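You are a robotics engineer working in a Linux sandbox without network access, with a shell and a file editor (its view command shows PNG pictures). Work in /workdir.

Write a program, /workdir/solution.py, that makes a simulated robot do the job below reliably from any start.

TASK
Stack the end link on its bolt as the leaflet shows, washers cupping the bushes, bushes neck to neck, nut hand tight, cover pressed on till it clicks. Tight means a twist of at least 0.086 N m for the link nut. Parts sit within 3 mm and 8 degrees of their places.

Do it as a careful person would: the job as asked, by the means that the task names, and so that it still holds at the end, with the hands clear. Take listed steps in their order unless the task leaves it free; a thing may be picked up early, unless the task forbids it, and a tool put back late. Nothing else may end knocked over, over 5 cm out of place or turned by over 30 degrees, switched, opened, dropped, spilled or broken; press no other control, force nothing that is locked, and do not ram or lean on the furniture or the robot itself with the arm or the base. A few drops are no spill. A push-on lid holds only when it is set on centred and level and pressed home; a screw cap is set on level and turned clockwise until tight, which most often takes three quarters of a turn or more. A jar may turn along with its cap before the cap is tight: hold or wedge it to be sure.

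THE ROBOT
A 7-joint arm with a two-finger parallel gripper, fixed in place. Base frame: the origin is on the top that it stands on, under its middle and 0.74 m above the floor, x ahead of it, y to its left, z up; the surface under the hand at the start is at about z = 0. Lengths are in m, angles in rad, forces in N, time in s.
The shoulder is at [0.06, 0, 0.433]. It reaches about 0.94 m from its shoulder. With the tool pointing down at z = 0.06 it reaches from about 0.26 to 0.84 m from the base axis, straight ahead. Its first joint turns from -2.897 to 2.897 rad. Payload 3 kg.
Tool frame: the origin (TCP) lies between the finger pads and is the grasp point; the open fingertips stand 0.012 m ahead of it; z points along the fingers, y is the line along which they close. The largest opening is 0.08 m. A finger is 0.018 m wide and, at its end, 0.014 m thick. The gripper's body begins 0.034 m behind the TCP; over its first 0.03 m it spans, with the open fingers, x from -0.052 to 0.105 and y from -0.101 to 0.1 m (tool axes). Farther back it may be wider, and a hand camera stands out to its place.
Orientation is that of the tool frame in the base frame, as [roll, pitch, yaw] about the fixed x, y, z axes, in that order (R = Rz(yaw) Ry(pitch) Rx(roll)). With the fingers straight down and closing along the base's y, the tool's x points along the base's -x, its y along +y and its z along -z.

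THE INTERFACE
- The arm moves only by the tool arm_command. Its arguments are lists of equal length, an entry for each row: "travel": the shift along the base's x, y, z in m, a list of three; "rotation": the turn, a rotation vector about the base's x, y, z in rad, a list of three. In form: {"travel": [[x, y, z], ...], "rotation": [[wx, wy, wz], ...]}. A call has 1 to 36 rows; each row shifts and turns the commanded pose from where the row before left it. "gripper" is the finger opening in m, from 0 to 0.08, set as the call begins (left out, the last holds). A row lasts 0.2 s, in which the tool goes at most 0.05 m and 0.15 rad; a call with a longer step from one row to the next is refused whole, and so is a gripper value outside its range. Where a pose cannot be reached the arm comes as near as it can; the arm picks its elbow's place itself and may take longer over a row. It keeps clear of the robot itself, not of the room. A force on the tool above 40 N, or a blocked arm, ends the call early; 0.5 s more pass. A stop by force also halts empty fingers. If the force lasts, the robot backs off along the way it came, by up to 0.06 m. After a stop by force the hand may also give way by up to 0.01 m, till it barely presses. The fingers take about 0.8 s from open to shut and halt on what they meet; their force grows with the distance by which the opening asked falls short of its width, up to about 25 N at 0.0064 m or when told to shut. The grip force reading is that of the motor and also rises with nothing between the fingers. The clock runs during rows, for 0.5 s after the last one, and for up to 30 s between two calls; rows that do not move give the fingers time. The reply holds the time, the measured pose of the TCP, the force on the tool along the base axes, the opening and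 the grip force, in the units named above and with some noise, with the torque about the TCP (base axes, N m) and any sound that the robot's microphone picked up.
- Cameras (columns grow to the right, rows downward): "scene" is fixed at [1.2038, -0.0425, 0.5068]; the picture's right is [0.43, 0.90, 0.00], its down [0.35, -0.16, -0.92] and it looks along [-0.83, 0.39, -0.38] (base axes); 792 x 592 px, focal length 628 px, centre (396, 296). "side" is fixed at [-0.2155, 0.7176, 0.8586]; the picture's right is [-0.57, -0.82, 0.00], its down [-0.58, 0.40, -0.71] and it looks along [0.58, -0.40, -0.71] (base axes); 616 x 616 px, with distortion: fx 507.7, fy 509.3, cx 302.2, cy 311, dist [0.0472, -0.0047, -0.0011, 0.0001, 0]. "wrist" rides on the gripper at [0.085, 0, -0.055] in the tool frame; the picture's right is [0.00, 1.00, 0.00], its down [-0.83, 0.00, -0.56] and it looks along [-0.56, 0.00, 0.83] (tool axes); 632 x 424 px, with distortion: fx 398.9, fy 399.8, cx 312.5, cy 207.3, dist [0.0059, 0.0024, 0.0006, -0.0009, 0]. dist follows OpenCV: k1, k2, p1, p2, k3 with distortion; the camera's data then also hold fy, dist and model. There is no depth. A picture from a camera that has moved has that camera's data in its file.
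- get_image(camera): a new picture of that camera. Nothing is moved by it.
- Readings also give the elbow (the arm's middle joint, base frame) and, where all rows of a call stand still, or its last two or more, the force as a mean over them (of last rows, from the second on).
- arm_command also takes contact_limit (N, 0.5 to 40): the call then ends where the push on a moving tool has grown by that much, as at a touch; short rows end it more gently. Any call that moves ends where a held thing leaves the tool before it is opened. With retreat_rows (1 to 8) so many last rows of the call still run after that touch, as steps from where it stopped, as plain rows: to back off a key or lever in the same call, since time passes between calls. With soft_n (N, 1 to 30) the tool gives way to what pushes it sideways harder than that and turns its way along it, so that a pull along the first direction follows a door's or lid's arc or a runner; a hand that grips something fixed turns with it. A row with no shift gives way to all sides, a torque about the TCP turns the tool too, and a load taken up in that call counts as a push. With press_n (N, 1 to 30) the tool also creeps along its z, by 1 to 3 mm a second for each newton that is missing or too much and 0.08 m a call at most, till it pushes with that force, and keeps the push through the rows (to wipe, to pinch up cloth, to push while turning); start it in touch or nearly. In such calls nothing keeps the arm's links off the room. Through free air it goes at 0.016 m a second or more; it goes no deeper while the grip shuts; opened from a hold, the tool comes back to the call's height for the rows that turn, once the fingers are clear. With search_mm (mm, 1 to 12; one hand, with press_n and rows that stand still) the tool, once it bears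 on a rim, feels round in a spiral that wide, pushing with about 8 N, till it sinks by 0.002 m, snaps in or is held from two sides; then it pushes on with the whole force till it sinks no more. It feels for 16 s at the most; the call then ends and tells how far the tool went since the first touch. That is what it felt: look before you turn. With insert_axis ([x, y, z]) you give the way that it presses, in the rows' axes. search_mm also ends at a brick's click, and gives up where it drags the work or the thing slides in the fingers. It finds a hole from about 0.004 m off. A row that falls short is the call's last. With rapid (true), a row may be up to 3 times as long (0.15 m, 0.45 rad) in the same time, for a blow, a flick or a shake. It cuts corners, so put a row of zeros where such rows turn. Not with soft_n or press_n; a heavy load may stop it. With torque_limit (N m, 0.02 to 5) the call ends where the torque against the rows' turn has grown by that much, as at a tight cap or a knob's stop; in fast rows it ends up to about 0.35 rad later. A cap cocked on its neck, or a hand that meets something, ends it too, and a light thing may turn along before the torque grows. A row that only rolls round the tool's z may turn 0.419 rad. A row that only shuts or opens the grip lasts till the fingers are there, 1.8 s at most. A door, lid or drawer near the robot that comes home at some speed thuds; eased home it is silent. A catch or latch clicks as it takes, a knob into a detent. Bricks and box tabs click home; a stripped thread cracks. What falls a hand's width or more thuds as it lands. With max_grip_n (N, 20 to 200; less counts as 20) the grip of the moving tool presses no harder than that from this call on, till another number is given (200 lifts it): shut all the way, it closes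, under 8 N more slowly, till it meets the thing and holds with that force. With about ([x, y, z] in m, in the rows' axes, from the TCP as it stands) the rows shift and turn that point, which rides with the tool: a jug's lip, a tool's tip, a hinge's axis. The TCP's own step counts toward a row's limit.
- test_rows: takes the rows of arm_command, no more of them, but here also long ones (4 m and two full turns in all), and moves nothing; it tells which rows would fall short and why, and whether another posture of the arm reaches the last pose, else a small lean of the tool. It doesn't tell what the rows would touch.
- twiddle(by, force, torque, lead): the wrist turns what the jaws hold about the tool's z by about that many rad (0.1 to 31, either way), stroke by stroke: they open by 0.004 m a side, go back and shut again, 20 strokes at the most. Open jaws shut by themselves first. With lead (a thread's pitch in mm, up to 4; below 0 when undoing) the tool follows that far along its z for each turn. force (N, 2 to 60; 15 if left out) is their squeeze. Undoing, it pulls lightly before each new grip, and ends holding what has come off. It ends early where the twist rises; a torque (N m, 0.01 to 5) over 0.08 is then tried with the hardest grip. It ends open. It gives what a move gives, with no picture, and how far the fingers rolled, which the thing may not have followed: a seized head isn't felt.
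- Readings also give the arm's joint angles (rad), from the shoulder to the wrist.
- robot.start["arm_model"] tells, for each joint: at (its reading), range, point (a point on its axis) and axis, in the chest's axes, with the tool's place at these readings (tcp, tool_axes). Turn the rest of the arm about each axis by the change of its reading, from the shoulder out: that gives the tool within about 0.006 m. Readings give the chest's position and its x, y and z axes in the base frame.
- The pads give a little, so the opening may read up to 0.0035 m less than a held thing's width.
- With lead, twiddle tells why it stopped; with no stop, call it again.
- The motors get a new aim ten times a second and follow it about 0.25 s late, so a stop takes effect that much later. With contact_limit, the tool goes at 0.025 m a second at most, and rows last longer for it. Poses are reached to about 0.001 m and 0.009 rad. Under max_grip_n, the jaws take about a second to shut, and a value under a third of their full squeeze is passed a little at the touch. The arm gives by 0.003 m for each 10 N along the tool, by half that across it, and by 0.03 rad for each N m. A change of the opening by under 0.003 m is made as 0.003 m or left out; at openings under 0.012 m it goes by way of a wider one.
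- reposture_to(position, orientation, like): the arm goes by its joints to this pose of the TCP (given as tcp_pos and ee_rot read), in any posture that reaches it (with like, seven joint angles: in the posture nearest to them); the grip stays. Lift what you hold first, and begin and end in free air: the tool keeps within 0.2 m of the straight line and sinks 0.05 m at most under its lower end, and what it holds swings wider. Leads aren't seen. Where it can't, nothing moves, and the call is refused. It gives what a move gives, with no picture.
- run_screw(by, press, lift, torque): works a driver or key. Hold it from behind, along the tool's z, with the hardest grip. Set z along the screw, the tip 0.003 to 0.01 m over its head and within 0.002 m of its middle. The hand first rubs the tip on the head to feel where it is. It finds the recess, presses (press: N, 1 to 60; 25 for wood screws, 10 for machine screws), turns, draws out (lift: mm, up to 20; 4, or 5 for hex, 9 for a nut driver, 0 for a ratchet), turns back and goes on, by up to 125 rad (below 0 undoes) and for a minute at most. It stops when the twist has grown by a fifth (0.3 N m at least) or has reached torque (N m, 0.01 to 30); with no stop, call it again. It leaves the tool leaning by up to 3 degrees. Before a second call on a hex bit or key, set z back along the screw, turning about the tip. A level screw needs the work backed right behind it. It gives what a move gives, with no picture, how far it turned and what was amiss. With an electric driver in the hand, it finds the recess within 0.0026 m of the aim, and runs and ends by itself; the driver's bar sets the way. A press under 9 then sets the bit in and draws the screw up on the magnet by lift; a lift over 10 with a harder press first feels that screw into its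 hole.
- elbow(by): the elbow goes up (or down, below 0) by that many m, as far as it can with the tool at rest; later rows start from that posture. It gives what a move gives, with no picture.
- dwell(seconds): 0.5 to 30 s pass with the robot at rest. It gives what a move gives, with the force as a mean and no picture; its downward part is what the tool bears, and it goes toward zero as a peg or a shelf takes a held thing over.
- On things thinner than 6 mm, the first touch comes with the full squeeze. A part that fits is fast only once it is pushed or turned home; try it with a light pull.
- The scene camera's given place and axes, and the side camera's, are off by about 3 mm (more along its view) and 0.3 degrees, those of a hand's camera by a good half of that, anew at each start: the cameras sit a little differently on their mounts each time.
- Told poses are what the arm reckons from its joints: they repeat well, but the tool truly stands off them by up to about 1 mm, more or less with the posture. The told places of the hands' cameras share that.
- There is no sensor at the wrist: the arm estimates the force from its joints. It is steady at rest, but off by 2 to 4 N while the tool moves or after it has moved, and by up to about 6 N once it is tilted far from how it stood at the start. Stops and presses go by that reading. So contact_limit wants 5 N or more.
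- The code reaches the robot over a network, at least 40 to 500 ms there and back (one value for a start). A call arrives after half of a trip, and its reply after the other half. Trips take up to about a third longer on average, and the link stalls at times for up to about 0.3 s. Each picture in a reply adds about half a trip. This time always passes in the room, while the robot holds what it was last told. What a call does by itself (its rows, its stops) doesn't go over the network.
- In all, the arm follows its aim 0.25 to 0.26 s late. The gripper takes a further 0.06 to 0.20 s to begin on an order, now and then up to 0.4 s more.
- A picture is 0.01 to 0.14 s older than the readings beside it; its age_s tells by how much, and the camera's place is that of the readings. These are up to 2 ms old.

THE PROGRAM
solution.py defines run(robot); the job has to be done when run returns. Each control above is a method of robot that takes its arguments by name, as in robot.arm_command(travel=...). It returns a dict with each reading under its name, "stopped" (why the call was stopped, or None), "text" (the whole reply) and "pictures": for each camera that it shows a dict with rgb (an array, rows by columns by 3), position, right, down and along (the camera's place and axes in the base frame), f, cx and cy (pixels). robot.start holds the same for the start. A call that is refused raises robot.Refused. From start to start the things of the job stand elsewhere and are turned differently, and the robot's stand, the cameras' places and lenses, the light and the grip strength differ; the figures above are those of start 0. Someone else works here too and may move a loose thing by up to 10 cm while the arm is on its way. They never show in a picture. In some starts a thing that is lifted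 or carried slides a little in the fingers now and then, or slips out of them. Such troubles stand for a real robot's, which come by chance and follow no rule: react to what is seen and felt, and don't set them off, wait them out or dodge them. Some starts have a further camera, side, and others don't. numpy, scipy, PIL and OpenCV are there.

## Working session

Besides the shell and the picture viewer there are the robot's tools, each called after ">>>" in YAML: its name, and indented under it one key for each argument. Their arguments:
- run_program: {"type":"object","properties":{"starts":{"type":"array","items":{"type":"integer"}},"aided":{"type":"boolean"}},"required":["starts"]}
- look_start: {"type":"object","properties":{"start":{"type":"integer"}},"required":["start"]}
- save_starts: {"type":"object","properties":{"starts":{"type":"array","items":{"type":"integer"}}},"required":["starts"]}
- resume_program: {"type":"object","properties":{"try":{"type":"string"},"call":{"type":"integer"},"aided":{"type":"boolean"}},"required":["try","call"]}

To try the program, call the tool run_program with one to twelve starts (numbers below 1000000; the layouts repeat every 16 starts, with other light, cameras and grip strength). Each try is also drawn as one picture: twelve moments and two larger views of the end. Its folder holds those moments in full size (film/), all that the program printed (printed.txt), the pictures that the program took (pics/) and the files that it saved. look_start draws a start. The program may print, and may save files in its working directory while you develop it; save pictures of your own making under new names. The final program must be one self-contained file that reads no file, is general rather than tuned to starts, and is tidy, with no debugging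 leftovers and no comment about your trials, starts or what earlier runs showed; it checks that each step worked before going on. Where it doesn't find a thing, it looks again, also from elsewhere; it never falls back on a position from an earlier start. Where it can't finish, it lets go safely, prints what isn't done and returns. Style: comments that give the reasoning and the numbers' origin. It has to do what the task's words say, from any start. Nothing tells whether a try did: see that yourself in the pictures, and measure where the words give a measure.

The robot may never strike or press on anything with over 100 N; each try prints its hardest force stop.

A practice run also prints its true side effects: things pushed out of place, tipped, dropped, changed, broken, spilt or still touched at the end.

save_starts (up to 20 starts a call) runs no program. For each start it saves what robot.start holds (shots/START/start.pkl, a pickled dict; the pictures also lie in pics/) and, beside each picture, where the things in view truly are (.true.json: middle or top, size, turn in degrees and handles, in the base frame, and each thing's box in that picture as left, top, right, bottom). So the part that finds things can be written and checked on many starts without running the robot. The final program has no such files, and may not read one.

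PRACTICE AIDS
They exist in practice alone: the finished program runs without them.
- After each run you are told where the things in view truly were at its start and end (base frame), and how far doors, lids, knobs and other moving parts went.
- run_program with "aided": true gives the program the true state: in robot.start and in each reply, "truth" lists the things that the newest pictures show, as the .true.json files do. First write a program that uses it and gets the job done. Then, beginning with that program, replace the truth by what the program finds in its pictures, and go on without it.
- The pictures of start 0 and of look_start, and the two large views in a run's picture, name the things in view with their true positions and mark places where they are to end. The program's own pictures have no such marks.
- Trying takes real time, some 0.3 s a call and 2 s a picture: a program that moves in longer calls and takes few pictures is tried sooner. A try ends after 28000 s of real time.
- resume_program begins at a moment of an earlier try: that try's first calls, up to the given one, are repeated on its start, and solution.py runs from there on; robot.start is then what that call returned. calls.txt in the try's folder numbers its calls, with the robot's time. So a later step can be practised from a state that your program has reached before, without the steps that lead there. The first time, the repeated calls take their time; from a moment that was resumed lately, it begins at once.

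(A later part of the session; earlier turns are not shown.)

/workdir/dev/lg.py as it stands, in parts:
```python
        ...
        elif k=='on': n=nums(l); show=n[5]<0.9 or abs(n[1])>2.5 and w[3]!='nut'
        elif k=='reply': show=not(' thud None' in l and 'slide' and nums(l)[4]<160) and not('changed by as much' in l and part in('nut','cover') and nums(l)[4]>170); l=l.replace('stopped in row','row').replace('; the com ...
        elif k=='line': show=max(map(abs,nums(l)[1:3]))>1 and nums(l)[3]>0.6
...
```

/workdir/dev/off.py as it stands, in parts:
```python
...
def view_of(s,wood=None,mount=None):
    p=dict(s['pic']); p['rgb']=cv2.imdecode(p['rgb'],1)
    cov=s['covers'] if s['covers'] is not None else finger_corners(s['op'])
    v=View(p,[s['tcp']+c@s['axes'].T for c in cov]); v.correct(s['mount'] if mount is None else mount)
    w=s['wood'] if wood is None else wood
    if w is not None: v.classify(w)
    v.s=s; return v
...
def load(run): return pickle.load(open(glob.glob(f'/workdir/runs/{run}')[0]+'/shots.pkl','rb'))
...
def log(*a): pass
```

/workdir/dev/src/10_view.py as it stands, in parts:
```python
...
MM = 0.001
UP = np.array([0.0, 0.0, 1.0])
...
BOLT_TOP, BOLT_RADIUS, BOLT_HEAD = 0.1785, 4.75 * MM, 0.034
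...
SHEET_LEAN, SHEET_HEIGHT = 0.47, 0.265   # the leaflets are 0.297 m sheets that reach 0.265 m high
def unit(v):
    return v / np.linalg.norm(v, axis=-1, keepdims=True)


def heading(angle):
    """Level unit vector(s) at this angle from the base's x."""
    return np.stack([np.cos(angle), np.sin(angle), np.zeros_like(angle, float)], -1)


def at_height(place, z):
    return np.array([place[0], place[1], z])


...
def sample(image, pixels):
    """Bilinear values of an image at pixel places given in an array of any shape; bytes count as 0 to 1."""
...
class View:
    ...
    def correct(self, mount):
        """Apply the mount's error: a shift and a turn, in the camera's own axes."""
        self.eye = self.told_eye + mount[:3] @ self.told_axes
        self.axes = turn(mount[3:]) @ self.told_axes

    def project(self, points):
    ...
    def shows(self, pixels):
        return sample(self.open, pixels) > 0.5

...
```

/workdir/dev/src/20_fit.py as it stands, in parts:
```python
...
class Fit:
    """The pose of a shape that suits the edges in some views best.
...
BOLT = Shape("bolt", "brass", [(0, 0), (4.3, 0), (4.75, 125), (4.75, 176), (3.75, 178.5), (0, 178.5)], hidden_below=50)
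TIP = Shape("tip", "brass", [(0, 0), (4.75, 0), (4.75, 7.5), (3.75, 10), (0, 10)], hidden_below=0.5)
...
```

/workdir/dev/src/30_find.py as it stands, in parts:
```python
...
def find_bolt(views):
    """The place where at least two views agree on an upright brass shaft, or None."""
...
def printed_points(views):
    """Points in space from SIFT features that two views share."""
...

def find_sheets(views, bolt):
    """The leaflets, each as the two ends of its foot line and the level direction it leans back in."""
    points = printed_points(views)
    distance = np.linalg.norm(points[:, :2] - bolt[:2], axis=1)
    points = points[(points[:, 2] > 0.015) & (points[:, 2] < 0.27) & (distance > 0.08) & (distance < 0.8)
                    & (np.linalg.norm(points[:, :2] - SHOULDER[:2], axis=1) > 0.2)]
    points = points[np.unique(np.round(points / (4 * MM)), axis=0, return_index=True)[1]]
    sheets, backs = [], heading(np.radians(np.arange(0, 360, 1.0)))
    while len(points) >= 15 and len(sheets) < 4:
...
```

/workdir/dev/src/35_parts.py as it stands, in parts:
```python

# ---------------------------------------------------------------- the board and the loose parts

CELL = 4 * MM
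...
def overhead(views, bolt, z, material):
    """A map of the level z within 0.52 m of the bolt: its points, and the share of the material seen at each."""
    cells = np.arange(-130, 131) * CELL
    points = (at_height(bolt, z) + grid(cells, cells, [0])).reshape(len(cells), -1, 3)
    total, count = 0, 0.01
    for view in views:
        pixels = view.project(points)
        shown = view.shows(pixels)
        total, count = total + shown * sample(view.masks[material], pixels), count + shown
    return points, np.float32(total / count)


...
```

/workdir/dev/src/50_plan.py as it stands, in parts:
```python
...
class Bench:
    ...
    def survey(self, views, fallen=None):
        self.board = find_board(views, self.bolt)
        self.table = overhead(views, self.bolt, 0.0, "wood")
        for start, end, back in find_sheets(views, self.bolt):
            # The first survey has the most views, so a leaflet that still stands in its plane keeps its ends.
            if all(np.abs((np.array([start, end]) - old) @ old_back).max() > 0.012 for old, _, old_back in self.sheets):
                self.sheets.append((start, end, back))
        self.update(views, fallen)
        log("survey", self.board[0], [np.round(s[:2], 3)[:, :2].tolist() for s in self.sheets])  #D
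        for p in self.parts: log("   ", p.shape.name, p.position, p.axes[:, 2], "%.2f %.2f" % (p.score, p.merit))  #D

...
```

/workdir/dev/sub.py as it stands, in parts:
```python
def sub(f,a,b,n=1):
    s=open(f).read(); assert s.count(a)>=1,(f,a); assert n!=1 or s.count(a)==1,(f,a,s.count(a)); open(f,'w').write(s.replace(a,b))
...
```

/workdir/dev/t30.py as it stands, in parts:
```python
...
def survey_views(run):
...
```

View /workdir/dev/o.png

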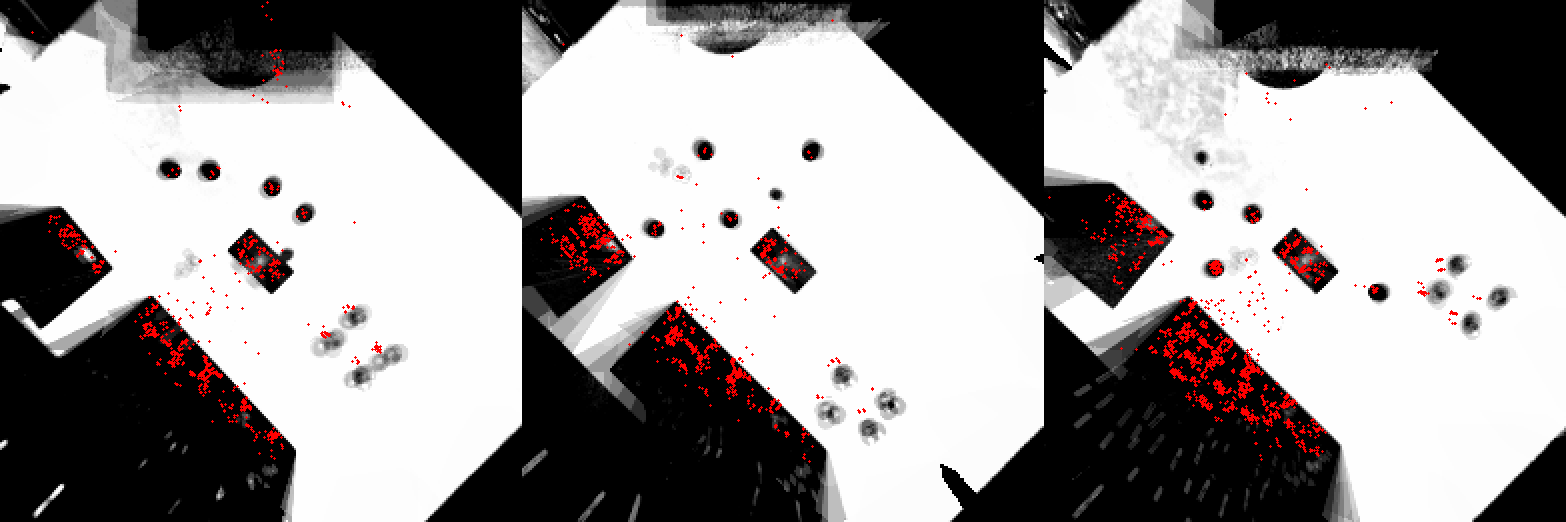

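```bash
cd /workdir; cp -r dev/src dev/src_v3; cat dev/sub.py; sed -n 1,25p dev/t16.py; cat > /tmp/p.py <<'E'
exec(open('/workdir/dev/sub.py').read())
s=open(N).read()
a=s.index('def find_sheets'); b=s.index('# ---------------------------------------------------------------- the board')
s=s[:a]+'''def share_seen(views, points, material):
    """For each point, the share of the views that show it in which it has this material's colour."""
    total, count = 0, 0.01
    for view in views:
        pixels = view.project(points)
        shown = view.shows(pixels)
        total, count = total + shown * sample(view.masks[material], pixels), count + shown
    return np.float32(total / count)


def find_sheets(views, bolt):
    """The leaflets, each as the two ends of its foot line and the level direction it leans back in."""
    points = printed_points(views) - at_height(bolt, 0)
    distance = np.linalg.norm(points[:, :2], axis=1)
    points = points[(points[:, 2] > 0.015) & (points[:, 2] < 0.27) & (distance > 0.08) & (distance < 0.8)]
    points = points[np.unique(np.round(points / (4 * MM)), axis=0, return_index=True)[1]]
    sheets, backs = [], heading(np.radians(np.arange(0, 360, 1.0)))
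    distances, marks = np.arange(0.08, 0.7, 2 * MM), np.arange(-0.7, 0.7, 2 * MM)
    for _ in range(8):
        # Vote for the direction and the distance of the foot line; a sheet leans away from the bolt.
        feet = points @ backs.T - points[:, 2:] * np.tan(SHEET_LEAN)
        votes = np.array([np.sum(np.abs(feet - d) < 4 * MM, 0) for d in distances])
        row, column = np.unravel_index(np.argmax(votes), votes.shape)
        back, across = backs[column], np.cross(UP, backs[column])
        off, places = np.abs(feet[:, column] - distances[row]), points @ across
        # Along a true foot line there is wood in front and none behind, but for 0.04 m where a part stands before it.
        line = at_height(bolt, 0) + distances[row] * back + np.outer(marks, across)
        edge = np.nonzero(share_seen(views, line - 0.01 * back, "wood") - share_seen(views, line + 0.01 * back, "wood") > 0.5)[0]
        runs = [run for run in np.split(edge, np.nonzero(np.diff(edge) > 20)[0] + 1) if len(run) > 40]
        within = [(places > marks[run[0]] - 0.02) & (places < marks[run[-1]] + 0.02) for run in runs]
        support = [np.sum(inside & (off < 4 * MM)) for inside in within]
        if max(support, default=0) >= 10:
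            best = np.argmax(support)
            sheets.append((line[runs[best][0]], line[runs[best][-1]], back))
            points = points[~(within[best] & (off < 0.05))]
        else:
            points = points[off > 4 * MM]
    return sheets


'''+s[b:]
open(N,'w').write(s)
sub(Q,'''    total, count = 0, 0.01
    for view in views:
        pixels = view.project(points)
        shown = view.shows(pixels)
        total, count = total + shown * sample(view.masks[material], pixels), count + shown
    return points, np.float32(total / count)
''','''    return points, share_seen(views, points, material)
''')
E
python3 /tmp/p.py; cat > dev/t31.py <<'E'
__name__='x'
exec(open('/workdir/dev/t30.py').read())
for d in sorted(glob.glob('/workdir/runs/01[1-9]*/shots*.pkl')):
    run=d.split('/')[-2]
    if not d.endswith(('shots.pkl','shots000.pkl')) or len(sys.argv)>1 and not any(a in run for a in sys.argv[1:]): continue
    try: views,bolt=survey_views(run)
    except Exception as e: print(run,e); continue
    t=time.time(); sh=find_sheets(views,bolt)
    print(run,int(run.split('start')[1])%16,' '.join('(%.3f,%.3f L%.3f a%.0f)'%(*((a+b)/2)[:2],np.linalg.norm(a-b),np.degrees(np.arctan2(c[1],c[0]))) for a,b,c in sh),'%.1fs'%(time.time()-t),'| hub only',' '.join('(%.3f,%.3f L%.3f)'%(*((a+b)/2)[:2],np.linalg.norm(a-b)) for a,b,c in find_sheets(views[7::2],bolt)),flush=True)
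E
python3 dev/t31.py
```

```text
def sub(f,a,b,n=1):
    s=open(f).read(); assert s.count(a)>=1,(f,a); assert n!=1 or s.count(a)==1,(f,a,s.count(a)); open(f,'w').write(s.replace(a,b))
V,F,N,Q,A,P,J=['/workdir/dev/src/'+n+'.py' for n in '10_view 20_fit 30_find 35_parts 40_arm 50_plan 60_job'.split()]
exec(open('/workdir/dev/off.py').read().replace("sorted(glob.glob('/workdir/dev/src/*.py'))","sorted(glob.glob('/workdir/dev/src/*.py'))[:6]"))
import os
def benches():
    if os.path.exists('/workdir/dev/benches.pkl'):
        for st,d in pickle.load(open('/workdir/dev/benches.pkl','rb')):
            B=Bench.__new__(Bench); B.__dict__.update(d); SH={s.name:s for s in (WASHER,BUSH,SPACER,NUT,COVER)}
            B.wanted=[s for s,_,_ in STACK]; P=[]
            for n,pos,ax,sc,me in B.parts: p=Part(SH[n],pos,ax); p.score,p.merit=sc,me; P.append(p)
            B.parts=P; yield st,B
        return
    out=[]
    for st,S in runs('010_*'):
        V=[view_of(s,S[-1]['wood']) for s in S]; b=find_bolt(V[:14])
        f=Fit(V[7:],BOLT,at_height(b,BOLT_TOP/2),[.005,.005,.001,0,0,0],mount_spread=[.002]*3+[.0035]*3,reaches=(14,8,5,3,2))
        for v in V: v.correct(f.mount)
        B=Bench(V[:14]+V[18:],at_height(f.position,0)); out.append((st,B))
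    for st,S in runs('011_*'):
        V=[view_of(s,S[21]['wood'],S[21]['mount']) for s in S[:21]]; out.append((st,Bench(V,at_height(find_bolt(V[7:]),0))))
    pickle.dump([(st,dict(B.__dict__,wanted=None,parts=[(p.shape.name,p.position,p.axes,p.score,p.merit) for p in B.parts])) for st,B in out],open('/workdir/dev/benches.pkl','wb'))
    yield from out
chain=Chain(pickle.load(open('/workdir/shots/0/start.pkl','rb')))
if __name__=='__main__':
  for st,B in benches():
    o=[]; t=time.time()
    for shape,way,seat in STACK:
011_start55 7 (0.677,-0.036 L0.420 a-46) (0.414,-0.300 L0.176 a-51) 1.2s | hub only (0.677,-0.036 L0.420) (0.412,-0.302 L0.180)
012_start67 3 (0.384,-0.062 L0.424 a90) (0.733,-0.034 L0.170 a87) 1.3s | hub only (0.373,-0.065 L0.446) (0.730,-0.042 L0.164)
012_start71 7 (0.673,-0.033 L0.418 a-46) (0.411,-0.297 L0.174 a-51) 1.2s | hub only (0.673,-0.033 L0.416) (0.412,-0.297 L0.174)
014_start80 0 (0.342,0.446 L0.420 a89) (0.711,0.494 L0.172 a80) 1.2s | hub only (0.342,0.446 L0.420) (0.709,0.493 L0.168)
014_start83 3 (0.385,-0.065 L0.422 a90) (0.734,-0.043 L0.170 a91) 1.0s | hub only (0.386,-0.067 L0.420) (0.735,-0.045 L0.170)
014_start84 4 (0.778,0.074 L0.420 a-41) (0.485,-0.225 L0.160 a-38) 1.1s | hub only (0.779,0.076 L0.424) (0.491,-0.215 L0.182)
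014_start88 8 (0.485,-0.492 L0.420 a-89) (0.135,-0.497 L0.160 a-125) 0.8s | hub only (0.484,-0.490 L0.418) (0.135,-0.497 L0.160)
014_start91 11 (0.703,0.139 L0.422 a-36) (0.459,-0.202 L0.166 a-66) 1.3s | hub only (0.705,0.139 L0.424) (0.457,-0.191 L0.164)
016_start114 2 (0.673,-0.040 L0.424 a-44) (0.352,-0.277 L0.164 a-40) 1.2s | hub only (0.670,-0.038 L0.420) (0.358,-0.268 L0.176)
016_start117 5 (0.328,0.417 L0.420 a91) (0.805,0.334 L0.182 a90) 1.1s | hub only (0.327,0.417 L0.422) (0.806,0.336 L0.186)
016_start119 7 (0.672,-0.035 L0.414 a-45) (0.412,-0.301 L0.174 a-48) 0.9s | hub only (0.674,-0.036 L0.418) (0.411,-0.302 L0.180)
016_start124 12 (0.756,0.051 L0.426 a-46) (0.457,-0.236 L0.160 a-51) 0.9s | hub only (0.751,0.049 L0.420) (0.463,-0.233 L0.176)
016_start125 13 (0.193,0.507 L0.418 a94) (0.634,0.508 L0.162 a96) 0.8s | hub only (0.230,0.514 L0.344) (0.627,0.512 L0.182) (0.107,0.507 L0.258)Traceback (most recent call last):
  File "/tmp/p.py", line 3, in <module>
    a=s.index('def find_sheets'); b=s.index('# ---------------------------------------------------------------- the board')
                                    ~~~~~~~^^^^^^^^^^^^^^^^^^^^^^^^^^^^^^^^^^^^^^^^^^^^^^^^^^^^^^^^^^^^^^^^^^^^^^^^^^^^^^^^
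ValueError: substring not found
```

```bash
cd /workdir; sed -i "s|b=s.index('# ---------------------------------------------------------------- the board')|b=len(s)|; s|^'''+s\[b:\]|'''[:-2]+s[b:]|" /tmp/p.py; python3 /tmp/p.py; cat > /tmp/p2.py <<'E'
exec(open('/workdir/dev/sub.py').read())
sub(P,'''            # The first survey has the most views, so a leaflet that still stands in its plane keeps its ends.
            if all(np.abs((np.array([start, end]) - old) @ old_back).max() > 0.012 for old, _, old_back in self.sheets):
''','''            # The first survey has the most views, so a leaflet that still stands where it stood keeps its ends.
            if all(np.linalg.norm(np.linspace(*old[:2], 50) - (start + end) / 2, axis=1).min() > 0.02 for old in self.sheets):
''')
E
python3 /tmp/p2.py; tail -5 dev/src/30_find.py; python3 dev/t31.py
```

```text
            sheets.append((line[runs[best][0]], line[runs[best][-1]], back))
            points = points[~(within[best] & (off < 0.05))]
        else:
            points = points[off > 4 * MM]
    return sheets
011_start55 7 (0.678,-0.035 L0.434 a-46) (0.402,-0.313 L0.174 a-48) 1.3s | hub only (0.680,-0.033 L0.434) (0.402,-0.313 L0.174)
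012_start67 3 (0.379,-0.062 L0.446 a90) (0.775,-0.038 L0.102 a85) 1.3s | hub only (0.383,-0.064 L0.434) (0.741,-0.043 L0.162)
012_start71 7 (0.676,-0.031 L0.432 a-46) (0.401,-0.305 L0.164 a-51) 1.0s | hub only (0.676,-0.031 L0.432) (0.402,-0.304 L0.166)
014_start80 0 (0.340,0.446 L0.432 a89) (0.722,0.492 L0.168 a80) 1.2s | hub only (0.340,0.446 L0.436) (0.719,0.491 L0.164)
014_start83 3 (0.386,-0.065 L0.432 a90) (0.745,-0.043 L0.166 a91) 1.1s | hub only (0.384,-0.067 L0.432) (0.746,-0.044 L0.168)
014_start84 4 (0.780,0.077 L0.434 a-41) (0.484,-0.227 L0.166 a-41) 1.2s | hub only (0.781,0.078 L0.436) (0.480,-0.231 L0.174)
014_start88 8 (0.485,-0.492 L0.434 a-89) (0.133,-0.495 L0.162 a-125) 1.0s | hub only (0.485,-0.490 L0.434) (0.134,-0.496 L0.164)
014_start91 11 (0.706,0.143 L0.438 a-36) (0.452,-0.195 L0.168 a-67) 1.8s | hub only (0.708,0.142 L0.440) (0.451,-0.193 L0.164)
016_start114 2 (0.675,-0.039 L0.440 a-44) (0.344,-0.286 L0.174 a-40) 1.4s | hub only (0.672,-0.036 L0.432) (0.345,-0.283 L0.168)
016_start117 5 (0.326,0.417 L0.434 a91) (0.830,0.334 L0.180 a90) 1.3s | hub only (0.324,0.417 L0.438) (0.827,0.336 L0.174)
016_start119 7 (0.677,-0.032 L0.432 a-46) (0.402,-0.310 L0.170 a-48) 1.1s | hub only (0.677,-0.033 L0.430) (0.403,-0.309 L0.172)
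016_start124 12 (0.759,0.054 L0.440 a-46) (0.454,-0.239 L0.168 a-51) 1.0s | hub only (0.753,0.051 L0.430) (0.452,-0.242 L0.170)
016_start125 13 (0.233,0.510 L0.334 a90) (0.638,0.507 L0.168 a91) (-0.008,0.507 L0.102 a70) 1.2s | hub only (0.143,0.509 L0.354) (0.676,0.514 L0.100)
```

```bash
cd /workdir; python3 dev/t30.py 016_start125 012_start67 016_start117
```

```text
(no output)
```

View /workdir/dev/o.png

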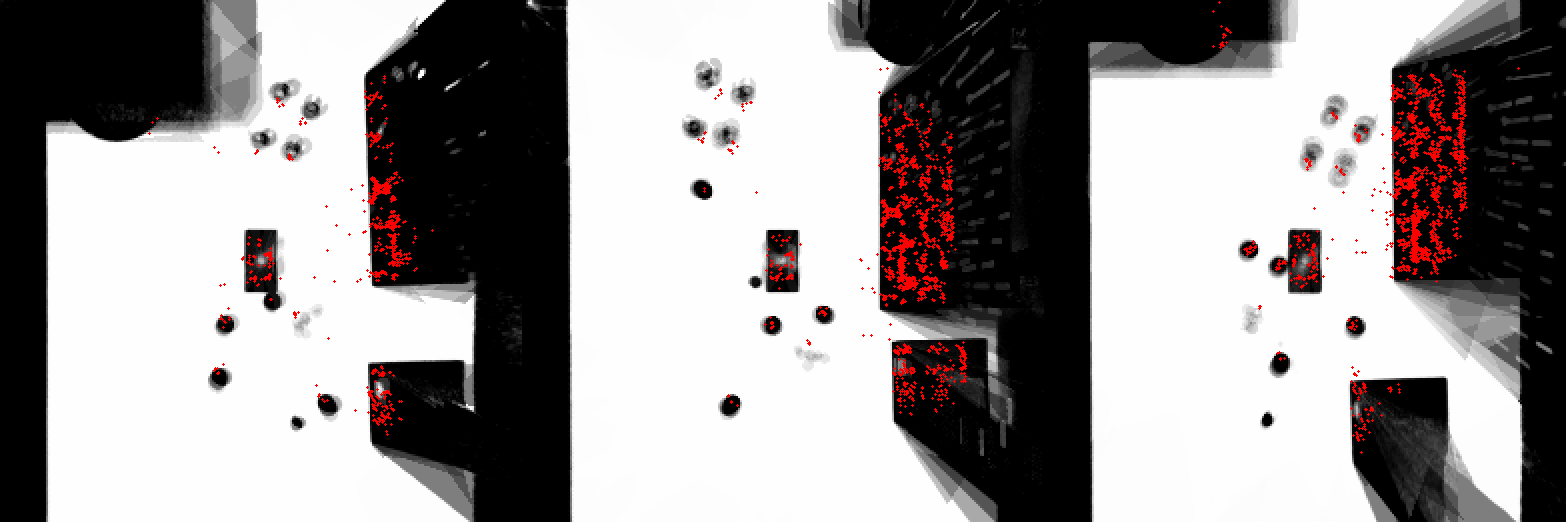

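```bash
cd /workdir; cat > /tmp/p.py <<'E'
exec(open('/workdir/dev/sub.py').read())
s=open(N).read()
a=s.index('def share_seen')
s=s[:a]+'''def find_sheets(views, table):
    """The leaflets, each as the two ends of its foot line and the level direction it leans back in.

    A foot line is a straight edge of the wood in the table's map, with print on a plane that leans back from it.
    """
    cells, wood = table
    printed, sheets = printed_points(views), []
    printed = printed[(printed[:, 2] > 0.015) & (printed[:, 2] < SHEET_HEIGHT)]
    for loop in cv2.findContours(np.uint8(wood > 0.5), cv2.RETR_LIST, cv2.CHAIN_APPROX_NONE)[0]:
        rim, corners = (cells[pixels[:, 0, 1], pixels[:, 0, 0]] for pixels in (loop, cv2.approxPolyDP(loop, 2, True)))
        for start, end in zip(corners, np.roll(corners, 1, 0)):
            if np.linalg.norm(end - start) < 0.08:   # half the narrow leaflet
                continue
            # The corners are rounded, so the line is fitted to the rim between them.
            edge = rim[np.linalg.norm(rim[:, None] - np.linspace(start, end, 100)[15:85], axis=2).min(1) < 2.5 * CELL]
            along = np.linalg.svd(edge - edge.mean(0), full_matrices=False)[2][0]
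            along *= np.sign(along @ (end - start))
            back = np.cross(UP, along)
            middle = edge.mean(0) + back * CELL / 2   # the rim is the last cells of wood
            low, high = (start - middle) @ along, (end - middle) @ along
            places, depths, heights = ((printed - middle) @ np.c_[along, back, UP]).T
            off = np.abs(depths - heights * np.tan(SHEET_LEAN))[(places > low) & (places < high) & (np.abs(depths - 0.07) < 0.08)]
            if np.sum(off < 0.01) > max(len(off) / 2, 7):
                sheets.append((middle + low * along, middle + high * along, back))
    return sheets
'''
open(N,'w').write(s)
sub(Q,'''    return points, share_seen(views, points, material)
''','''    total, count = 0, 0.01
    for view in views:
        pixels = view.project(points)
        shown = view.shows(pixels)
        total, count = total + shown * sample(view.masks[material], pixels), count + shown
    return points, np.float32(total / count)
''')
sub(P,'find_sheets(views, self.bolt)','find_sheets(views, self.table)')
E
python3 /tmp/p.py; sed -i "s/find_sheets(views,bolt)/find_sheets(views,overhead(views,bolt,0.,'wood'))/; s/find_sheets(views\[7::2\],bolt)/find_sheets(views[7::2],overhead(views[7::2],bolt,0.,'wood'))/" dev/t31.py; python3 dev/t31.py
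```

```text
011_start55 7 (0.404,-0.307 L0.162 a-51) (0.678,-0.031 L0.425 a-47) (0.902,0.095 L0.145 a-106) 1.1s | hub only (0.476,0.020 L0.127) (0.403,-0.307 L0.162) (0.678,-0.031 L0.425)
012_start67 3 (0.742,-0.042 L0.164 a92) (0.384,-0.066 L0.424 a90) 1.2s | hub only (0.740,-0.040 L0.160) (0.384,-0.066 L0.424)
012_start71 7 (0.476,0.021 L0.127 a135) (0.405,-0.305 L0.156 a-50) (0.676,-0.031 L0.422 a-47) 1.0s | hub only (0.403,-0.307 L0.162) (0.676,-0.031 L0.422)
014_start80 0 (0.883,0.568 L0.246 a136) (0.725,0.493 L0.151 a78) (0.345,0.446 L0.420 a89) 1.0s | hub only (0.455,0.323 L0.128) (0.725,0.493 L0.151) (0.345,0.446 L0.420)
014_start83 3 (0.742,-0.041 L0.164 a93) (0.388,-0.067 L0.416 a90) 1.1s | hub only (0.502,-0.230 L0.124) (0.742,-0.041 L0.164) (0.384,-0.067 L0.424)
014_start84 4 (0.583,0.127 L0.127 a135) (0.486,-0.226 L0.164 a-41) (0.782,0.078 L0.425 a-42) 1.3s | hub only (0.583,0.127 L0.127) (0.486,-0.226 L0.164) (0.780,0.076 L0.431)
014_start88 8 (0.133,-0.501 L0.165 a-127) (0.482,-0.495 L0.420 a-90) (0.780,-0.604 L0.288 a-144) 0.9s | hub only (0.133,-0.500 L0.165) (0.484,-0.492 L0.424) (0.748,-0.560 L0.174)
014_start91 11 (0.547,0.092 L0.127 a135) (0.454,-0.193 L0.163 a-68) (0.705,0.143 L0.434 a-36) 1.3s | hub only (0.547,0.092 L0.127) (0.447,-0.197 L0.159) (0.704,0.141 L0.429)
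016_start114 2 (0.476,0.021 L0.127 a135) (0.347,-0.282 L0.167 a-41) (0.672,-0.039 L0.427 a-44) (0.883,0.114 L0.124 a-86) 1.2s | hub only (0.476,0.021 L0.127) (0.350,-0.281 L0.162) (0.673,-0.039 L0.427)
016_start117 5 (0.822,0.333 L0.156 a92) (0.328,0.416 L0.424 a91) 1.3s | hub only (0.848,0.334 L0.120) (0.326,0.416 L0.420)
016_start119 7 (0.405,-0.305 L0.156 a-50) (0.674,-0.034 L0.416 a-47) 0.9s | hub only (0.344,-0.418 L0.120) (0.403,-0.306 L0.162) (0.676,-0.031 L0.422)
016_start124 12 (0.546,0.092 L0.127 a136) (0.454,-0.237 L0.159 a-52) (0.753,0.050 L0.421 a-44) 1.1s | hub only (0.547,0.092 L0.127) (0.454,-0.238 L0.159) (0.754,0.049 L0.421)
016_start125 13 (0.352,0.322 L0.124 a-88) (0.630,0.507 L0.152 a92) (0.190,0.504 L0.416 a92) 1.1s | hub only (0.630,0.507 L0.160) (0.190,0.504 L0.416)
```

```bash
cd /workdir; cat > /tmp/p.py <<'E'
exec(open('/workdir/dev/sub.py').read())
sub(N,'def find_sheets(views, table):','def find_sheets(views, bolt, table):')
sub(N,'''            if np.sum(off < 0.01) > max(len(off) / 2, 7):
''','''            # A leaflet faces the bolt from beyond the vice; the edges of what it hides run along the line of sight.
            if (middle - bolt) @ back > 0.05 and np.sum(off < 0.01) > max(len(off) / 2, 7):
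''')
sub(P,'find_sheets(views, self.table)','find_sheets(views, self.bolt, self.table)')
E
python3 /tmp/p.py; sed -i "s/find_sheets(views,over/find_sheets(views,bolt,over/; s/find_sheets(views\[7::2\],over/find_sheets(views[7::2],bolt,over/" dev/t31.py; python3 dev/t31.py; cat > dev/t32.py <<'E'
exec(open('/workdir/dev/off.py').read())
for st,S in runs('010_*'):
    V=[view_of(s,S[-1]['wood']) for s in S]; b=find_bolt(V[:14])
    f=Fit(V[7:],BOLT,at_height(b,BOLT_TOP/2),[.005,.005,.001,0,0,0],mount_spread=[.002]*3+[.0035]*3,reaches=(14,8,5,3,2))
    for v in V: v.correct(f.mount)
    V=V[:14]+V[18:]; bolt=at_height(f.position,0)
    print(st,st%16,' '.join('(%.3f,%.3f L%.3f a%.0f d%.2f)'%(*((a+b)/2)[:2],np.linalg.norm(a-b),np.degrees(np.arctan2(c[1],c[0])),(a-bolt)@c) for a,b,c in find_sheets(V,bolt,overhead(V,bolt,0.,'wood'))),flush=True)
E
python3 dev/t32.py
```

```text
011_start55 7 (0.404,-0.307 L0.162 a-51) (0.678,-0.031 L0.425 a-47) 1.1s | hub only (0.403,-0.307 L0.162) (0.678,-0.031 L0.425)
012_start67 3 (0.742,-0.042 L0.164 a92) (0.384,-0.066 L0.424 a90) 1.1s | hub only (0.740,-0.040 L0.160) (0.384,-0.066 L0.424)
012_start71 7 (0.405,-0.305 L0.156 a-50) (0.676,-0.031 L0.422 a-47) 0.9s | hub only (0.403,-0.307 L0.162) (0.676,-0.031 L0.422)
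014_start80 0 (0.725,0.493 L0.151 a78) (0.345,0.446 L0.420 a89) 0.9s | hub only (0.725,0.493 L0.151) (0.345,0.446 L0.420)
014_start83 3 (0.742,-0.041 L0.164 a93) (0.388,-0.067 L0.416 a90) 0.9s | hub only (0.742,-0.041 L0.164) (0.384,-0.067 L0.424)
014_start84 4 (0.486,-0.226 L0.164 a-41) (0.782,0.078 L0.425 a-42) 1.1s | hub only (0.486,-0.226 L0.164) (0.780,0.076 L0.431)
014_start88 8 (0.133,-0.501 L0.165 a-127) (0.482,-0.495 L0.420 a-90) 0.8s | hub only (0.133,-0.500 L0.165) (0.484,-0.492 L0.424)
014_start91 11 (0.454,-0.193 L0.163 a-68) (0.705,0.143 L0.434 a-36) 1.3s | hub only (0.447,-0.197 L0.159) (0.704,0.141 L0.429)
016_start114 2 (0.347,-0.282 L0.167 a-41) (0.672,-0.039 L0.427 a-44) 1.3s | hub only (0.350,-0.281 L0.162) (0.673,-0.039 L0.427)
016_start117 5 (0.822,0.333 L0.156 a92) (0.328,0.416 L0.424 a91) 1.1s | hub only (0.848,0.334 L0.120) (0.326,0.416 L0.420)
016_start119 7 (0.405,-0.305 L0.156 a-50) (0.674,-0.034 L0.416 a-47) 0.9s | hub only (0.403,-0.306 L0.162) (0.676,-0.031 L0.422)
016_start124 12 (0.454,-0.237 L0.159 a-52) (0.753,0.050 L0.421 a-44) 1.0s | hub only (0.454,-0.238 L0.159) (0.754,0.049 L0.421)
016_start125 13 (0.630,0.507 L0.152 a92) (0.190,0.504 L0.416 a92) 0.9s | hub only (0.630,0.507 L0.160) (0.190,0.504 L0.416)
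32 0 (0.717,0.494 L0.164 a78 d0.26) (0.343,0.445 L0.420 a89 d0.15)
34 2 (0.351,-0.278 L0.159 a-40 d0.13) (0.671,-0.041 L0.421 a-44 d0.21)
35 3 (0.741,-0.039 L0.156 a92 d0.21) (0.385,-0.066 L0.420 a90 d0.19)
36 4 (0.486,-0.227 L0.164 a-40 d0.19) (0.775,0.072 L0.420 a-41 d0.21)
37 5 (0.826,0.332 L0.164 a92 d0.08) (0.328,0.416 L0.424 a91 d0.18)
39 7 (0.404,-0.306 L0.156 a-50 d0.24) (0.677,-0.032 L0.425 a-47 d0.21)
40 8 (0.132,-0.499 L0.162 a-127 d0.33) (0.484,-0.495 L0.424 a-90 d0.21)
41 9 (0.856,0.406 L0.166 a100 d0.10) (0.386,0.395 L0.424 a89 d0.15)
42 10 (0.775,0.419 L0.165 a64 d0.28) (0.315,0.411 L0.414 a85 d0.15)
43 11 (0.453,-0.192 L0.161 a-67 d0.26) (0.701,0.141 L0.426 a-36 d0.13)
45 13 (0.639,0.509 L0.160 a92 d0.21) (0.185,0.506 L0.420 a92 d0.22)
47 15 (0.485,0.188 L0.160 a0 d0.19) (0.490,0.603 L0.422 a7 d0.22)
```

```bash
cd /workdir; grep -E "^\[(3[2-4]|6[4-9]|7[0-4]|79|8[0-5])\]" runs/016_start117/log.txt | grep -v "look\|replan" | sed 's/the force on the tool changed by as much as was asked; the commanded pose now lies on the ro/TOUCH/; s/  */ /g' | cut -c1-150; grep calib runs/016_start117/log.txt; grep -h " line " runs/016_start1{14,17,19,24,25}/log.txt | sed 's/.*line //; s/  */ /g' | paste -sd' ' | cut -c1-1800
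```

```text
[33] hold [ 1.46 -0. 6.25] change [ 0.97 -0.15 -0.58] [-0. -0.003 -0. ] 0.71 2.11 stayed 2.11
[33] line [-0.09 1.17] 0.84
[33] tip [ 0.32 -1.26 -11.95] [-0.6, -3.1, 2.3]
[33] reply 200.1 [499.5 242.2 152.6] thud None [-1.4, 0.1, -0.7] 0.0406
[66] gripped 0.0295 31.5 [ 0.4 -0. 5.57] level -0.00 [-2.6, -0.3, -1.2]
[68] hold [ 0.4 -0. 5.57] change [ 0.35 -0.22 -1.24] [-0. 0.004 0. ] 0.74 2.16 stayed 1.92
[68] line [0.387 0.812] 0.79
[68] reply 556.2 [500.4 241.3 192. ] None stopped in row 6: TOUCH [-3.0, 0.4, 2.5] 0.0295
[68] tip [ 0.12 -0.341 -0.334] [-3.0, 0.4, 2.5]
[69] hold [ 0.75 -0.22 4.33] change [-0.277 0.143 0.807] [0. 0.003 0. ] 0.74 2.16 stayed 2.16
[69] line [0.436 0.632] 0.77
[69] reply 565.7 [500.2 241. 192. ] None stopped in row 7: TOUCH [-4.1, 1.9, -1.4] 0.0295
[69] tip [-0.18 -0.06 -1.14] [-4.1, 1.9, -1.4]
[70] hold [ 0.47 -0.08 5.14] change [ 0.36 -0.275 -0.261] [-0. 0.008 -0. ] 0.78 2.18 stayed 2.18
[70] line [0.537 0.568] 0.75
[70] reply 575.5 [501.3 240.5 192.4] None stopped in row 6: TOUCH [-3.2, 0.3, -0.7] 0.0295
[70] tip [ 0.97 -0.83 -0.5 ] [-3.2, 0.3, -0.7]
[71] hold [ 0.83 -0.35 4.88] change [0.224 0.319 0.156] [-0. 0.003 -0. ] 0.77 2.17 stayed 2.17
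[71] line [0.365 0.506] 0.75
[71] reply 582.7 [500.5 242. 193. ] None stopped in row 6: TOUCH [-2.0, 0.4, 0.6] 0.0295
[71] tip [ 0.098 0.569 -0.056] [-2.0, 0.4, 0.6]
[72] hold [ 1.06 -0.03 5.03] change [-0.332 -0.172 0.037] [-0. 0.024 -0. ] 0.74 2.14 stayed 2.14
[72] line [0.431 0.661] 0.78
[72] reply 592.6 [499.6 241.5 192. ] None stopped in row 7: TOUCH [-3.2, -2.5, 1.6] 0.0295
[72] tip [-0.56 0.2 -1.09] [-3.2, -2.5, 1.6]
[73] hold [ 0.73 -0.2 5.07] change [-0.257 0.067 -0.044] [-0. 0.029 -0. ] 0.74 2.09 stayed 2.09
[73] line [0.43 0.826] 0.74
[73] tip [ -0.68 -0.51 -12.55] [-3.1, -0.2, 1.2]
[73] reply 605.5 [500. 240.5 167.7] None stopped in row 5: TOUCH [-3.5, -0.9, 0.0] 0.0295
[80] hold [0.47 0. 4.42] change [ 0.09 -0.18 1.05] [ 0. 0.008 -0. ] 0.63 1.84 stayed 1.84
[80] line [0.259 0.605] 0.75
[80] reply 669.8 [500.1 240.9 191. ] None stopped in row 8: TOUCH [-3.3, 1.0, -0.7] 0.029
[80] tip [ 0.01 -0.25 -2.47] [-3.3, 1.0, -0.7]
[81] hold [ 0.56 -0.18 5.47] change [-0.41 0.09 -1.07] [-0. 0.03 0. ] 0.62 1.86 stayed 0.28
[81] line [0.381 0.55 ] 0.77
[81] reply 677.3 [500.3 240.7 191.1] None stopped in row 7: TOUCH [-4.1, 1.3, 0.9] 0.029
[81] tip [ 0.12 0.08 -1.3 ] [-4.1, 1.3, 0.9]
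[82] hold [ 0.15 -0.09 4.4 ] change [ 0.24 -0.401 -0.588] [-0. 0.002 -0. ] 0.62 1.84 stayed 1.84
[82] line [0.426 0.663] 0.74
[82] reply 684.0 [500.9 240.8 191.6] None stopped in row 6: TOUCH [-2.6, 0.8, 0.5] 0.029
[82] tip [ 0.98 -0.31 -0.22] [-2.6, 0.8, 0.5]
[83] hold [ 0.39 -0.49 3.81] change [-0.158 0.429 0.444] [-0. -0. -0.] 0.66 1.90 stayed 1.90
[83] line [0.407 0.556] 0.77
[83] reply 693.4 [500.4 240.9 191.6] None stopped in row 7: TOUCH [-3.6, 1.5, 1.1] 0.029
[83] tip [ 0.154 0.288 -0.66 ] [-3.6, 1.5, 1.1]
[84] hold [ 0.23 -0.06 4.25] change [ 0.131 0.039 -0.388] [0. 0.003 0. ] 0.63 1.87 stayed 1.87
[84] line [0.327 0.63 ] 0.75
[84] reply 702.5 [499.8 241.1 191.5] None stopped in row 6: TOUCH [-3.2, -1.2, 1.4] 0.029
[84] tip [-0.377 0.165 -0.376] [-3.2, -1.2, 1.4]
[85] hold [ 0.36 -0.03 3.87] change [ 0.044 -0.002 0.456] [0. 0.005 0. ] 0.64 1.86 stayed 1.86
[85] line [0.309 0.476] 0.77
[85] tip [ -0.75 -0.68 -12.84] [-3.4, -0.2, 0.3]
[21] calibration [499.88 240.04  90.46] [-1.22  0.79 -3.46  0.31 -2.91  2.78] 0.6195645179026804 [ 0.82 -1.24 -0.79]
[-0.042 0.006] 0.61 [0.36 0.343] 0.73 [-0.116 -0.243] 0.75 [-0.134 -0.092] 0.63 [ 0.113 -0.036] 0.74 [0.051 0.266] 0.77 [ 0.219 -0.37 ] 0.60 [-0.112 0.155] 0.79 [0.058 0.303] 0.73 [0.229 0.039] 0.73 [-0.29 0.077] 0.54 [0.244 0.527] 0.77 [-0.09 1.17] 0.84 [0.357 0.713] 0.80 [0.381 0.624] 0.75 [0.22 0.567] 0.77 [0.729 0.277] 0.86 [0.387 0.812] 0.79 [0.436 0.632] 0.77 [0.537 0.568] 0.75 [0.365 0.506] 0.75 [0.431 0.661] 0.78 [0.43 0.826] 0.74 [0.259 0.605] 0.75 [0.381 0.55 ] 0.77 [0.426 0.663] 0.74 [0.407 0.556] 0.77 [0.327 0.63 ] 0.75 [0.309 0.476] 0.77 [0.5 0.72] 0.75 [-1.07 -0.88] 0.76 [0.58 0.97] 0.53 [ 0.066 -0.424] 0.72 [-0.111 -0.37 ] 0.79 [-0.234 -0.433] 0.84 [ 0.052 -0.402] 0.62 [-0.2 -0.34] 0.86 [-0.317 -0.445] 0.83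 [ 0.021 -0.425] 0.76 [-0.124 -0.233] 0.84 [-0.208 -0.3 ] 0.84 [-0.145 -0.197] 0.74 [ 0.113 -0.29 ] 0.68 [ 0.2 -0.391] 0.06 [-0.295 -0.218] 0.83 [-0.049 -0.214] 0.80 [ 0.045 -0.166] 0.84 [ 0.077 -0.307] 0.63 [ 0.009 -0.261] 0.83 [0.035 0.147] 0.74 [-0.179 -0.282] 0.84 [-0.078 -0.27 ] 0.81 [0.276 0.027] 0.48 [ 0.123 -0.087] 0.76 [-0. -0.254] 0.50 [-0.82 -0.94] 0.82 [-0.105 -0.51 ] 0.80 [0.707 0.232] 0.75 [0.549 0.244] 0.77 [ 0.103 -0.213] 0.76 [ 0.603 -0.098] 0.83 [-0.18 -0.9 ] 0.78 [-0.319 -0.811] 0.84 [-0.382 -0.619] 0.68 [ 0.346 -0.721] 0.68 [-0.33 -0.441] 0.49
```

```bash
cd /workdir; cat > dev/t33.py <<'E'
exec(open('/workdir/dev/off.py').read())
import re
for d in sorted(glob.glob('/workdir/runs/01[46]*/shots.pkl')):
    run=d.split('/')[-2]; S=load(run)
    l=[l for l in open(f'/workdir/runs/{run}/log.txt') if 'calibration' in l][0]
    b=np.array([float(x) for x in re.findall(r'-?\d+\.?\d*',l)[1:4]])/1000
    dz=b[2]-BOLT_TOP/2; out=[]
    for s in S:
        if s['tag'] in('line_up','set_on_tip') and s['note']['shape']!='cover':
            v=view_of(s); fw=unit(-s['axes'][:,0]*[1,1,0]); sd=np.cross(UP,fw); r=[]
            for z in (0,dz):
                f=Fit([v],TIP,at_height(b,BOLT_TOP+z-TIP.height/2),[MM,MM,0,0,0,0],reaches=(6,3,2,2))
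                r+=[(f.position-b)@fw*1000,(f.position-b)@sd*1000]
            if f.score>.6: out.append(r)
    out=np.array(out); print(run,'dz %.2f'%(dz*1000),len(out),'mean',out.mean(0),'sd',out.std(0))
E
python3 dev/t33.py
```

```text
014_start80 dz -0.23 16 mean [-0.599  0.41  -0.389  0.412] sd [0.263 0.094 0.25  0.096]
014_start83 dz 0.46 11 mean [ 0.14   0.167 -0.25   0.161] sd [0.168 0.127 0.193 0.126]
014_start84 dz 0.70 8 mean [ 0.21  -0.021 -0.401 -0.023] sd [0.156 0.16  0.136 0.162]
014_start88 dz 0.25 9 mean [-0.209 -0.138 -0.505 -0.137] sd [0.207 0.156 0.325 0.157]
014_start91 dz -0.13 10 mean [-0.087 -0.001  0.026 -0.002] sd [0.1   0.104 0.091 0.103]
016_start114 dz 0.41 10 mean [ 0.019 -0.005 -0.356 -0.012] sd [0.26  0.113 0.259 0.11 ]
016_start117 dz 1.21 20 mean [ 0.763 -0.197 -0.328 -0.222] sd [0.2   0.079 0.135 0.081]
016_start119 dz -0.23 11 mean [-0.37  -0.093 -0.181 -0.093] sd [0.087 0.081 0.095 0.084]
016_start124 dz -0.16 9 mean [-0.186 -0.117 -0.053 -0.119] sd [0.114 0.086 0.118 0.086]
016_start125 dz -0.52 10 mean [-0.686  0.185 -0.235  0.181] sd [0.247 0.152 0.221 0.153]
```

```bash
cd /workdir; f() { awk -v a=$2 -v b=$3 '{n=substr($1,2,length($1)-2)+0; if(n>=a&&n<=b)print}' runs/$1/log.txt | grep -v "^\[[0-9]*\]     \(washer\|nut\)" | sed 's/the force on the tool changed by as much as was asked; the commanded pose now lies on the ro/TOUCH/; s/  */ /g; s/\[ /[/g' | cut -c1-175; }; echo 99; f 015_start99 215 245 | grep -v " bush \[" | head -32; echo 107; f 015_start107 205 232 | grep -v " bush \[\| cover \[" | head -24; echo 96;  f 015_start96 312 330 | head -16
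```

```text
99
[220] survey [0.227 -0.372 0.018] [[[0.594, -0.066], [0.176, -0.066]], [[0.815, -0.042], [0.657, -0.045]], [[0.595, -0.062], [0.147, -0.078]], [[0.832, -0.055], [0.652, -0.042
[220] cover [0.588 -0.348 0.014] [0.29 -0.96 0.01] 0.84 1.80
[220] spacer [0.664 -0.205 0.025] [0. 0. 1.] 0.78 1.92
[220] plan cover 1 [0.588 -0.348 0.014] twist 0.7 lean -0.20 gap 21 [108. 97. 86. 71. 60. 56. 52.] 1370.3
[221] look 1 cover [588.06 -348.25 12.3 ] [0.18 -0.4 -1.27] [0.32 -0.95 -0.02] 0.69 1.02
[222] look 2 cover [587.03 -348.54 15.17] [-1.03 -0.29 2.88] [0.31 -0.95 -0.02] 0.69 1.03
[222] replan twist 2.5 lean 0.50 gap 50
[222] SETBACK the cover has to be taken another way 1414.0
[229] survey [0.227 -0.372 0.018] [[[0.594, -0.066], [0.176, -0.066]], [[0.815, -0.042], [0.657, -0.045]], [[0.595, -0.062], [0.147, -0.078]], [[0.832, -0.055], [0.652, -0.042
[229] cover [0.588 -0.348 0.015] [0.28 -0.96 0.01] 0.85 1.80
[229] spacer [0.664 -0.205 0.025] [0. 0. 1.] 0.78 1.92
[229] plan cover 1 [0.588 -0.348 0.015] twist 0.7 lean -0.20 gap 20 [108. 97. 86. 71. 60. 56. 52.] 1439.2
[230] look 1 cover [588.04 -348.59 12.49] [0.53 -0.9 -2.25] [0.33 -0.94 -0.02] 0.69 0.95
[231] look 2 cover [587.15 -348.61 14.97] [-0.89 -0.02 2.48] [0.32 -0.95 -0.01] 0.70 1.06
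[231] replan twist 2.5 lean 0.50 gap 50
[231] SETBACK the cover has to be taken another way 1482.1
[238] survey [0.227 -0.372 0.018] [[[0.594, -0.066], [0.176, -0.066]], [[0.815, -0.042], [0.657, -0.045]], [[0.595, -0.062], [0.147, -0.078]], [[0.832, -0.055], [0.652, -0.042
[238] cover [0.588 -0.348 0.014] [0.29 -0.96 0.01] 0.84 1.81
[238] spacer [0.664 -0.205 0.025] [0. 0. 1.] 0.78 1.92
[238] plan cover 1 [0.588 -0.348 0.014] twist 0.7 lean -0.20 gap 20 [108. 97. 86. 71. 60. 56. 52.] 1507.2
[239] look 1 cover [588.3 -348.59 13.22] [0.614 -0.709 -0.758] [0.32 -0.95 -0.02] 0.69 1.01
[240] look 2 cover [588.59 -348.53 12.39] [0.294 0.063 -0.826] [0.32 -0.95 -0.02] 0.68 1.04
[240] replan twist 2.5 lean 0.50 gap 50
[240] SETBACK the cover has to be taken another way 1550.9
107
[206] survey [0.68 0.322 0.018] [[[0.581, -0.032], [0.83, 0.311]], [[0.386, -0.227], [0.529, -0.16]], [[0.332, -0.231], [0.539, -0.163]]]
[206] spacer [0.581 0.195 0.024] [0. 0. -1.] 0.72 1.92
[206] plan spacer 0 [0.581 0.195 0.024] twist 1.1 lean 0.00 gap 23 [97. 86. 73. 57. 42. 31. 28.] 1582.5
[207] look 1 spacer [580.72 193.31 25.59] [-0.21 -1.39 1.76] [0. 0. 1.] 0.63 1.88
[208] look 2 spacer [580.56 193.25 25.47] [-0.156 -0.057 -0.113] [0. 0. 1.] 0.70 1.75
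[208] replan twist 1.1 lean 0.00 gap 23
[209] look 3 spacer [580.65 193.73 24.69] [0.092 0.478 -0.783] [0. 0. -1.] 0.69 1.69
[209] gripped 0.0187 42.9 [-0.07 0. 15.51] level -0.00 [0.6, -0.7, 2.0]
[210] reply 1643.9 [557.3 158.2 250.9] thud None [1.0, 1.0, 0.5] 0.0498
[210] DROP spacer [0.557 0.158 0.251] 0.056 1643.9
[210] SETBACK the spacer slipped out by the hook 1647.6
[217] survey [0.68 0.322 0.018] [[[0.581, -0.032], [0.83, 0.311]], [[0.386, -0.227], [0.529, -0.16]], [[0.332, -0.231], [0.539, -0.163]]]
[217] spacer [0.748 0.221 0.006] [-0.492 -0.87 -0.041] 0.94 1.59
[217] plan spacer 0 [0.748 0.221 0.006] twist -0.9 lean 0.30 gap 3 [105. 94. 84. 75. 64. 54. 45.] 1669.6
[218] look 1 spacer [746.59 220.85 8.63] [-1.88 -0.61 3.12] [-0.513 -0.858 0.015] 0.91 1.29
[219] look 2 spacer [746.03 221.33 9.72] [-0.56 0.48 1.09] [0.508 0.861 -0.003] 0.91 1.24
[219] replan twist -1.0 lean 0.30 gap 4
[219] reply 1699.5 [746.2 221.9 20.2] None stopped in row 12: the force on the tool changed by as much as was asked; the commanded pose now lies on the r [0.8, 1.0, 1.4] 0.061
[220] look 3 spacer [746.2 221.19 9.41] [0.173 -0.14 -0.303] [-0.505 -0.863 -0.003] 0.91 1.19
[220] gripped 0.051 42.5 [2.35 -0. 7.95] level -1.24 [0.7, 0.8, 4.7]
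[221] put down [0.516 0.402 0.019] twist -1.4 lean 0.00 level -1.24 gap 41
[221] reply 1729.8 [516.4 401.5 17.6] None stopped in row 21: the force on the tool changed by as much as was asked; the commanded pose now lies on the r [-0.1, 1.2, 0.3] 0.05
[229] survey [0.68 0.322 0.018] [[[0.581, -0.032], [0.83, 0.311]], [[0.386, -0.227], [0.529, -0.16]], [[0.332, -0.231], [0.539, -0.163]]]
[229] spacer [0.516 0.408 0.007] [-0.523 -0.851 -0.041] 0.76 1.54
96
[313] survey [0.266 0.27 0.018] [[[0.551, 0.442], [0.133, 0.45]], [[0.791, 0.475], [0.635, 0.508]], [[0.455, 0.387], [0.321, 0.474]]]
[313] bush [0.588 0.334 0.009] [0. 0. -1.] 1.00 2.03
[313] bush [0.687 0.136 0.009] [0. 0. -1.] 0.98 2.00
[313] bush [0.603 0.425 0.009] [0. 0. 1.] 1.00 1.84
[313] bush [0.449 0.402 0.009] [0. -0. 1.] 1.00 1.82
[313] spacer [0.391 0.164 0.01 ] [0.684 -0.73 0.007] 0.88 1.96
[313] cover [0.603 0.19 0.008] [0. -0. 1.] 0.97 1.77
[313] SETBACK the bush can't be reached 2257.7
[320] survey [0.266 0.27 0.018] [[[0.551, 0.442], [0.133, 0.45]], [[0.791, 0.475], [0.635, 0.508]], [[0.455, 0.387], [0.321, 0.474]]]
[320] bush [0.588 0.334 0.009] [0. 0. -1.] 1.00 2.03
[320] bush [0.687 0.136 0.009] [0. 0. -1.] 0.98 2.00
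[320] bush [0.603 0.425 0.009] [0. 0. 1.] 1.00 1.84
[320] bush [0.449 0.402 0.009] [-0. 0. 1.] 1.00 1.83
[320] spacer [0.391 0.164 0.01 ] [0.684 -0.73 0.007] 0.88 1.96
[320] cover [0.603 0.19 0.008] [0. -0. 1.] 0.97 1.77
[320] SETBACK the bush can't be reached 2297.6
```

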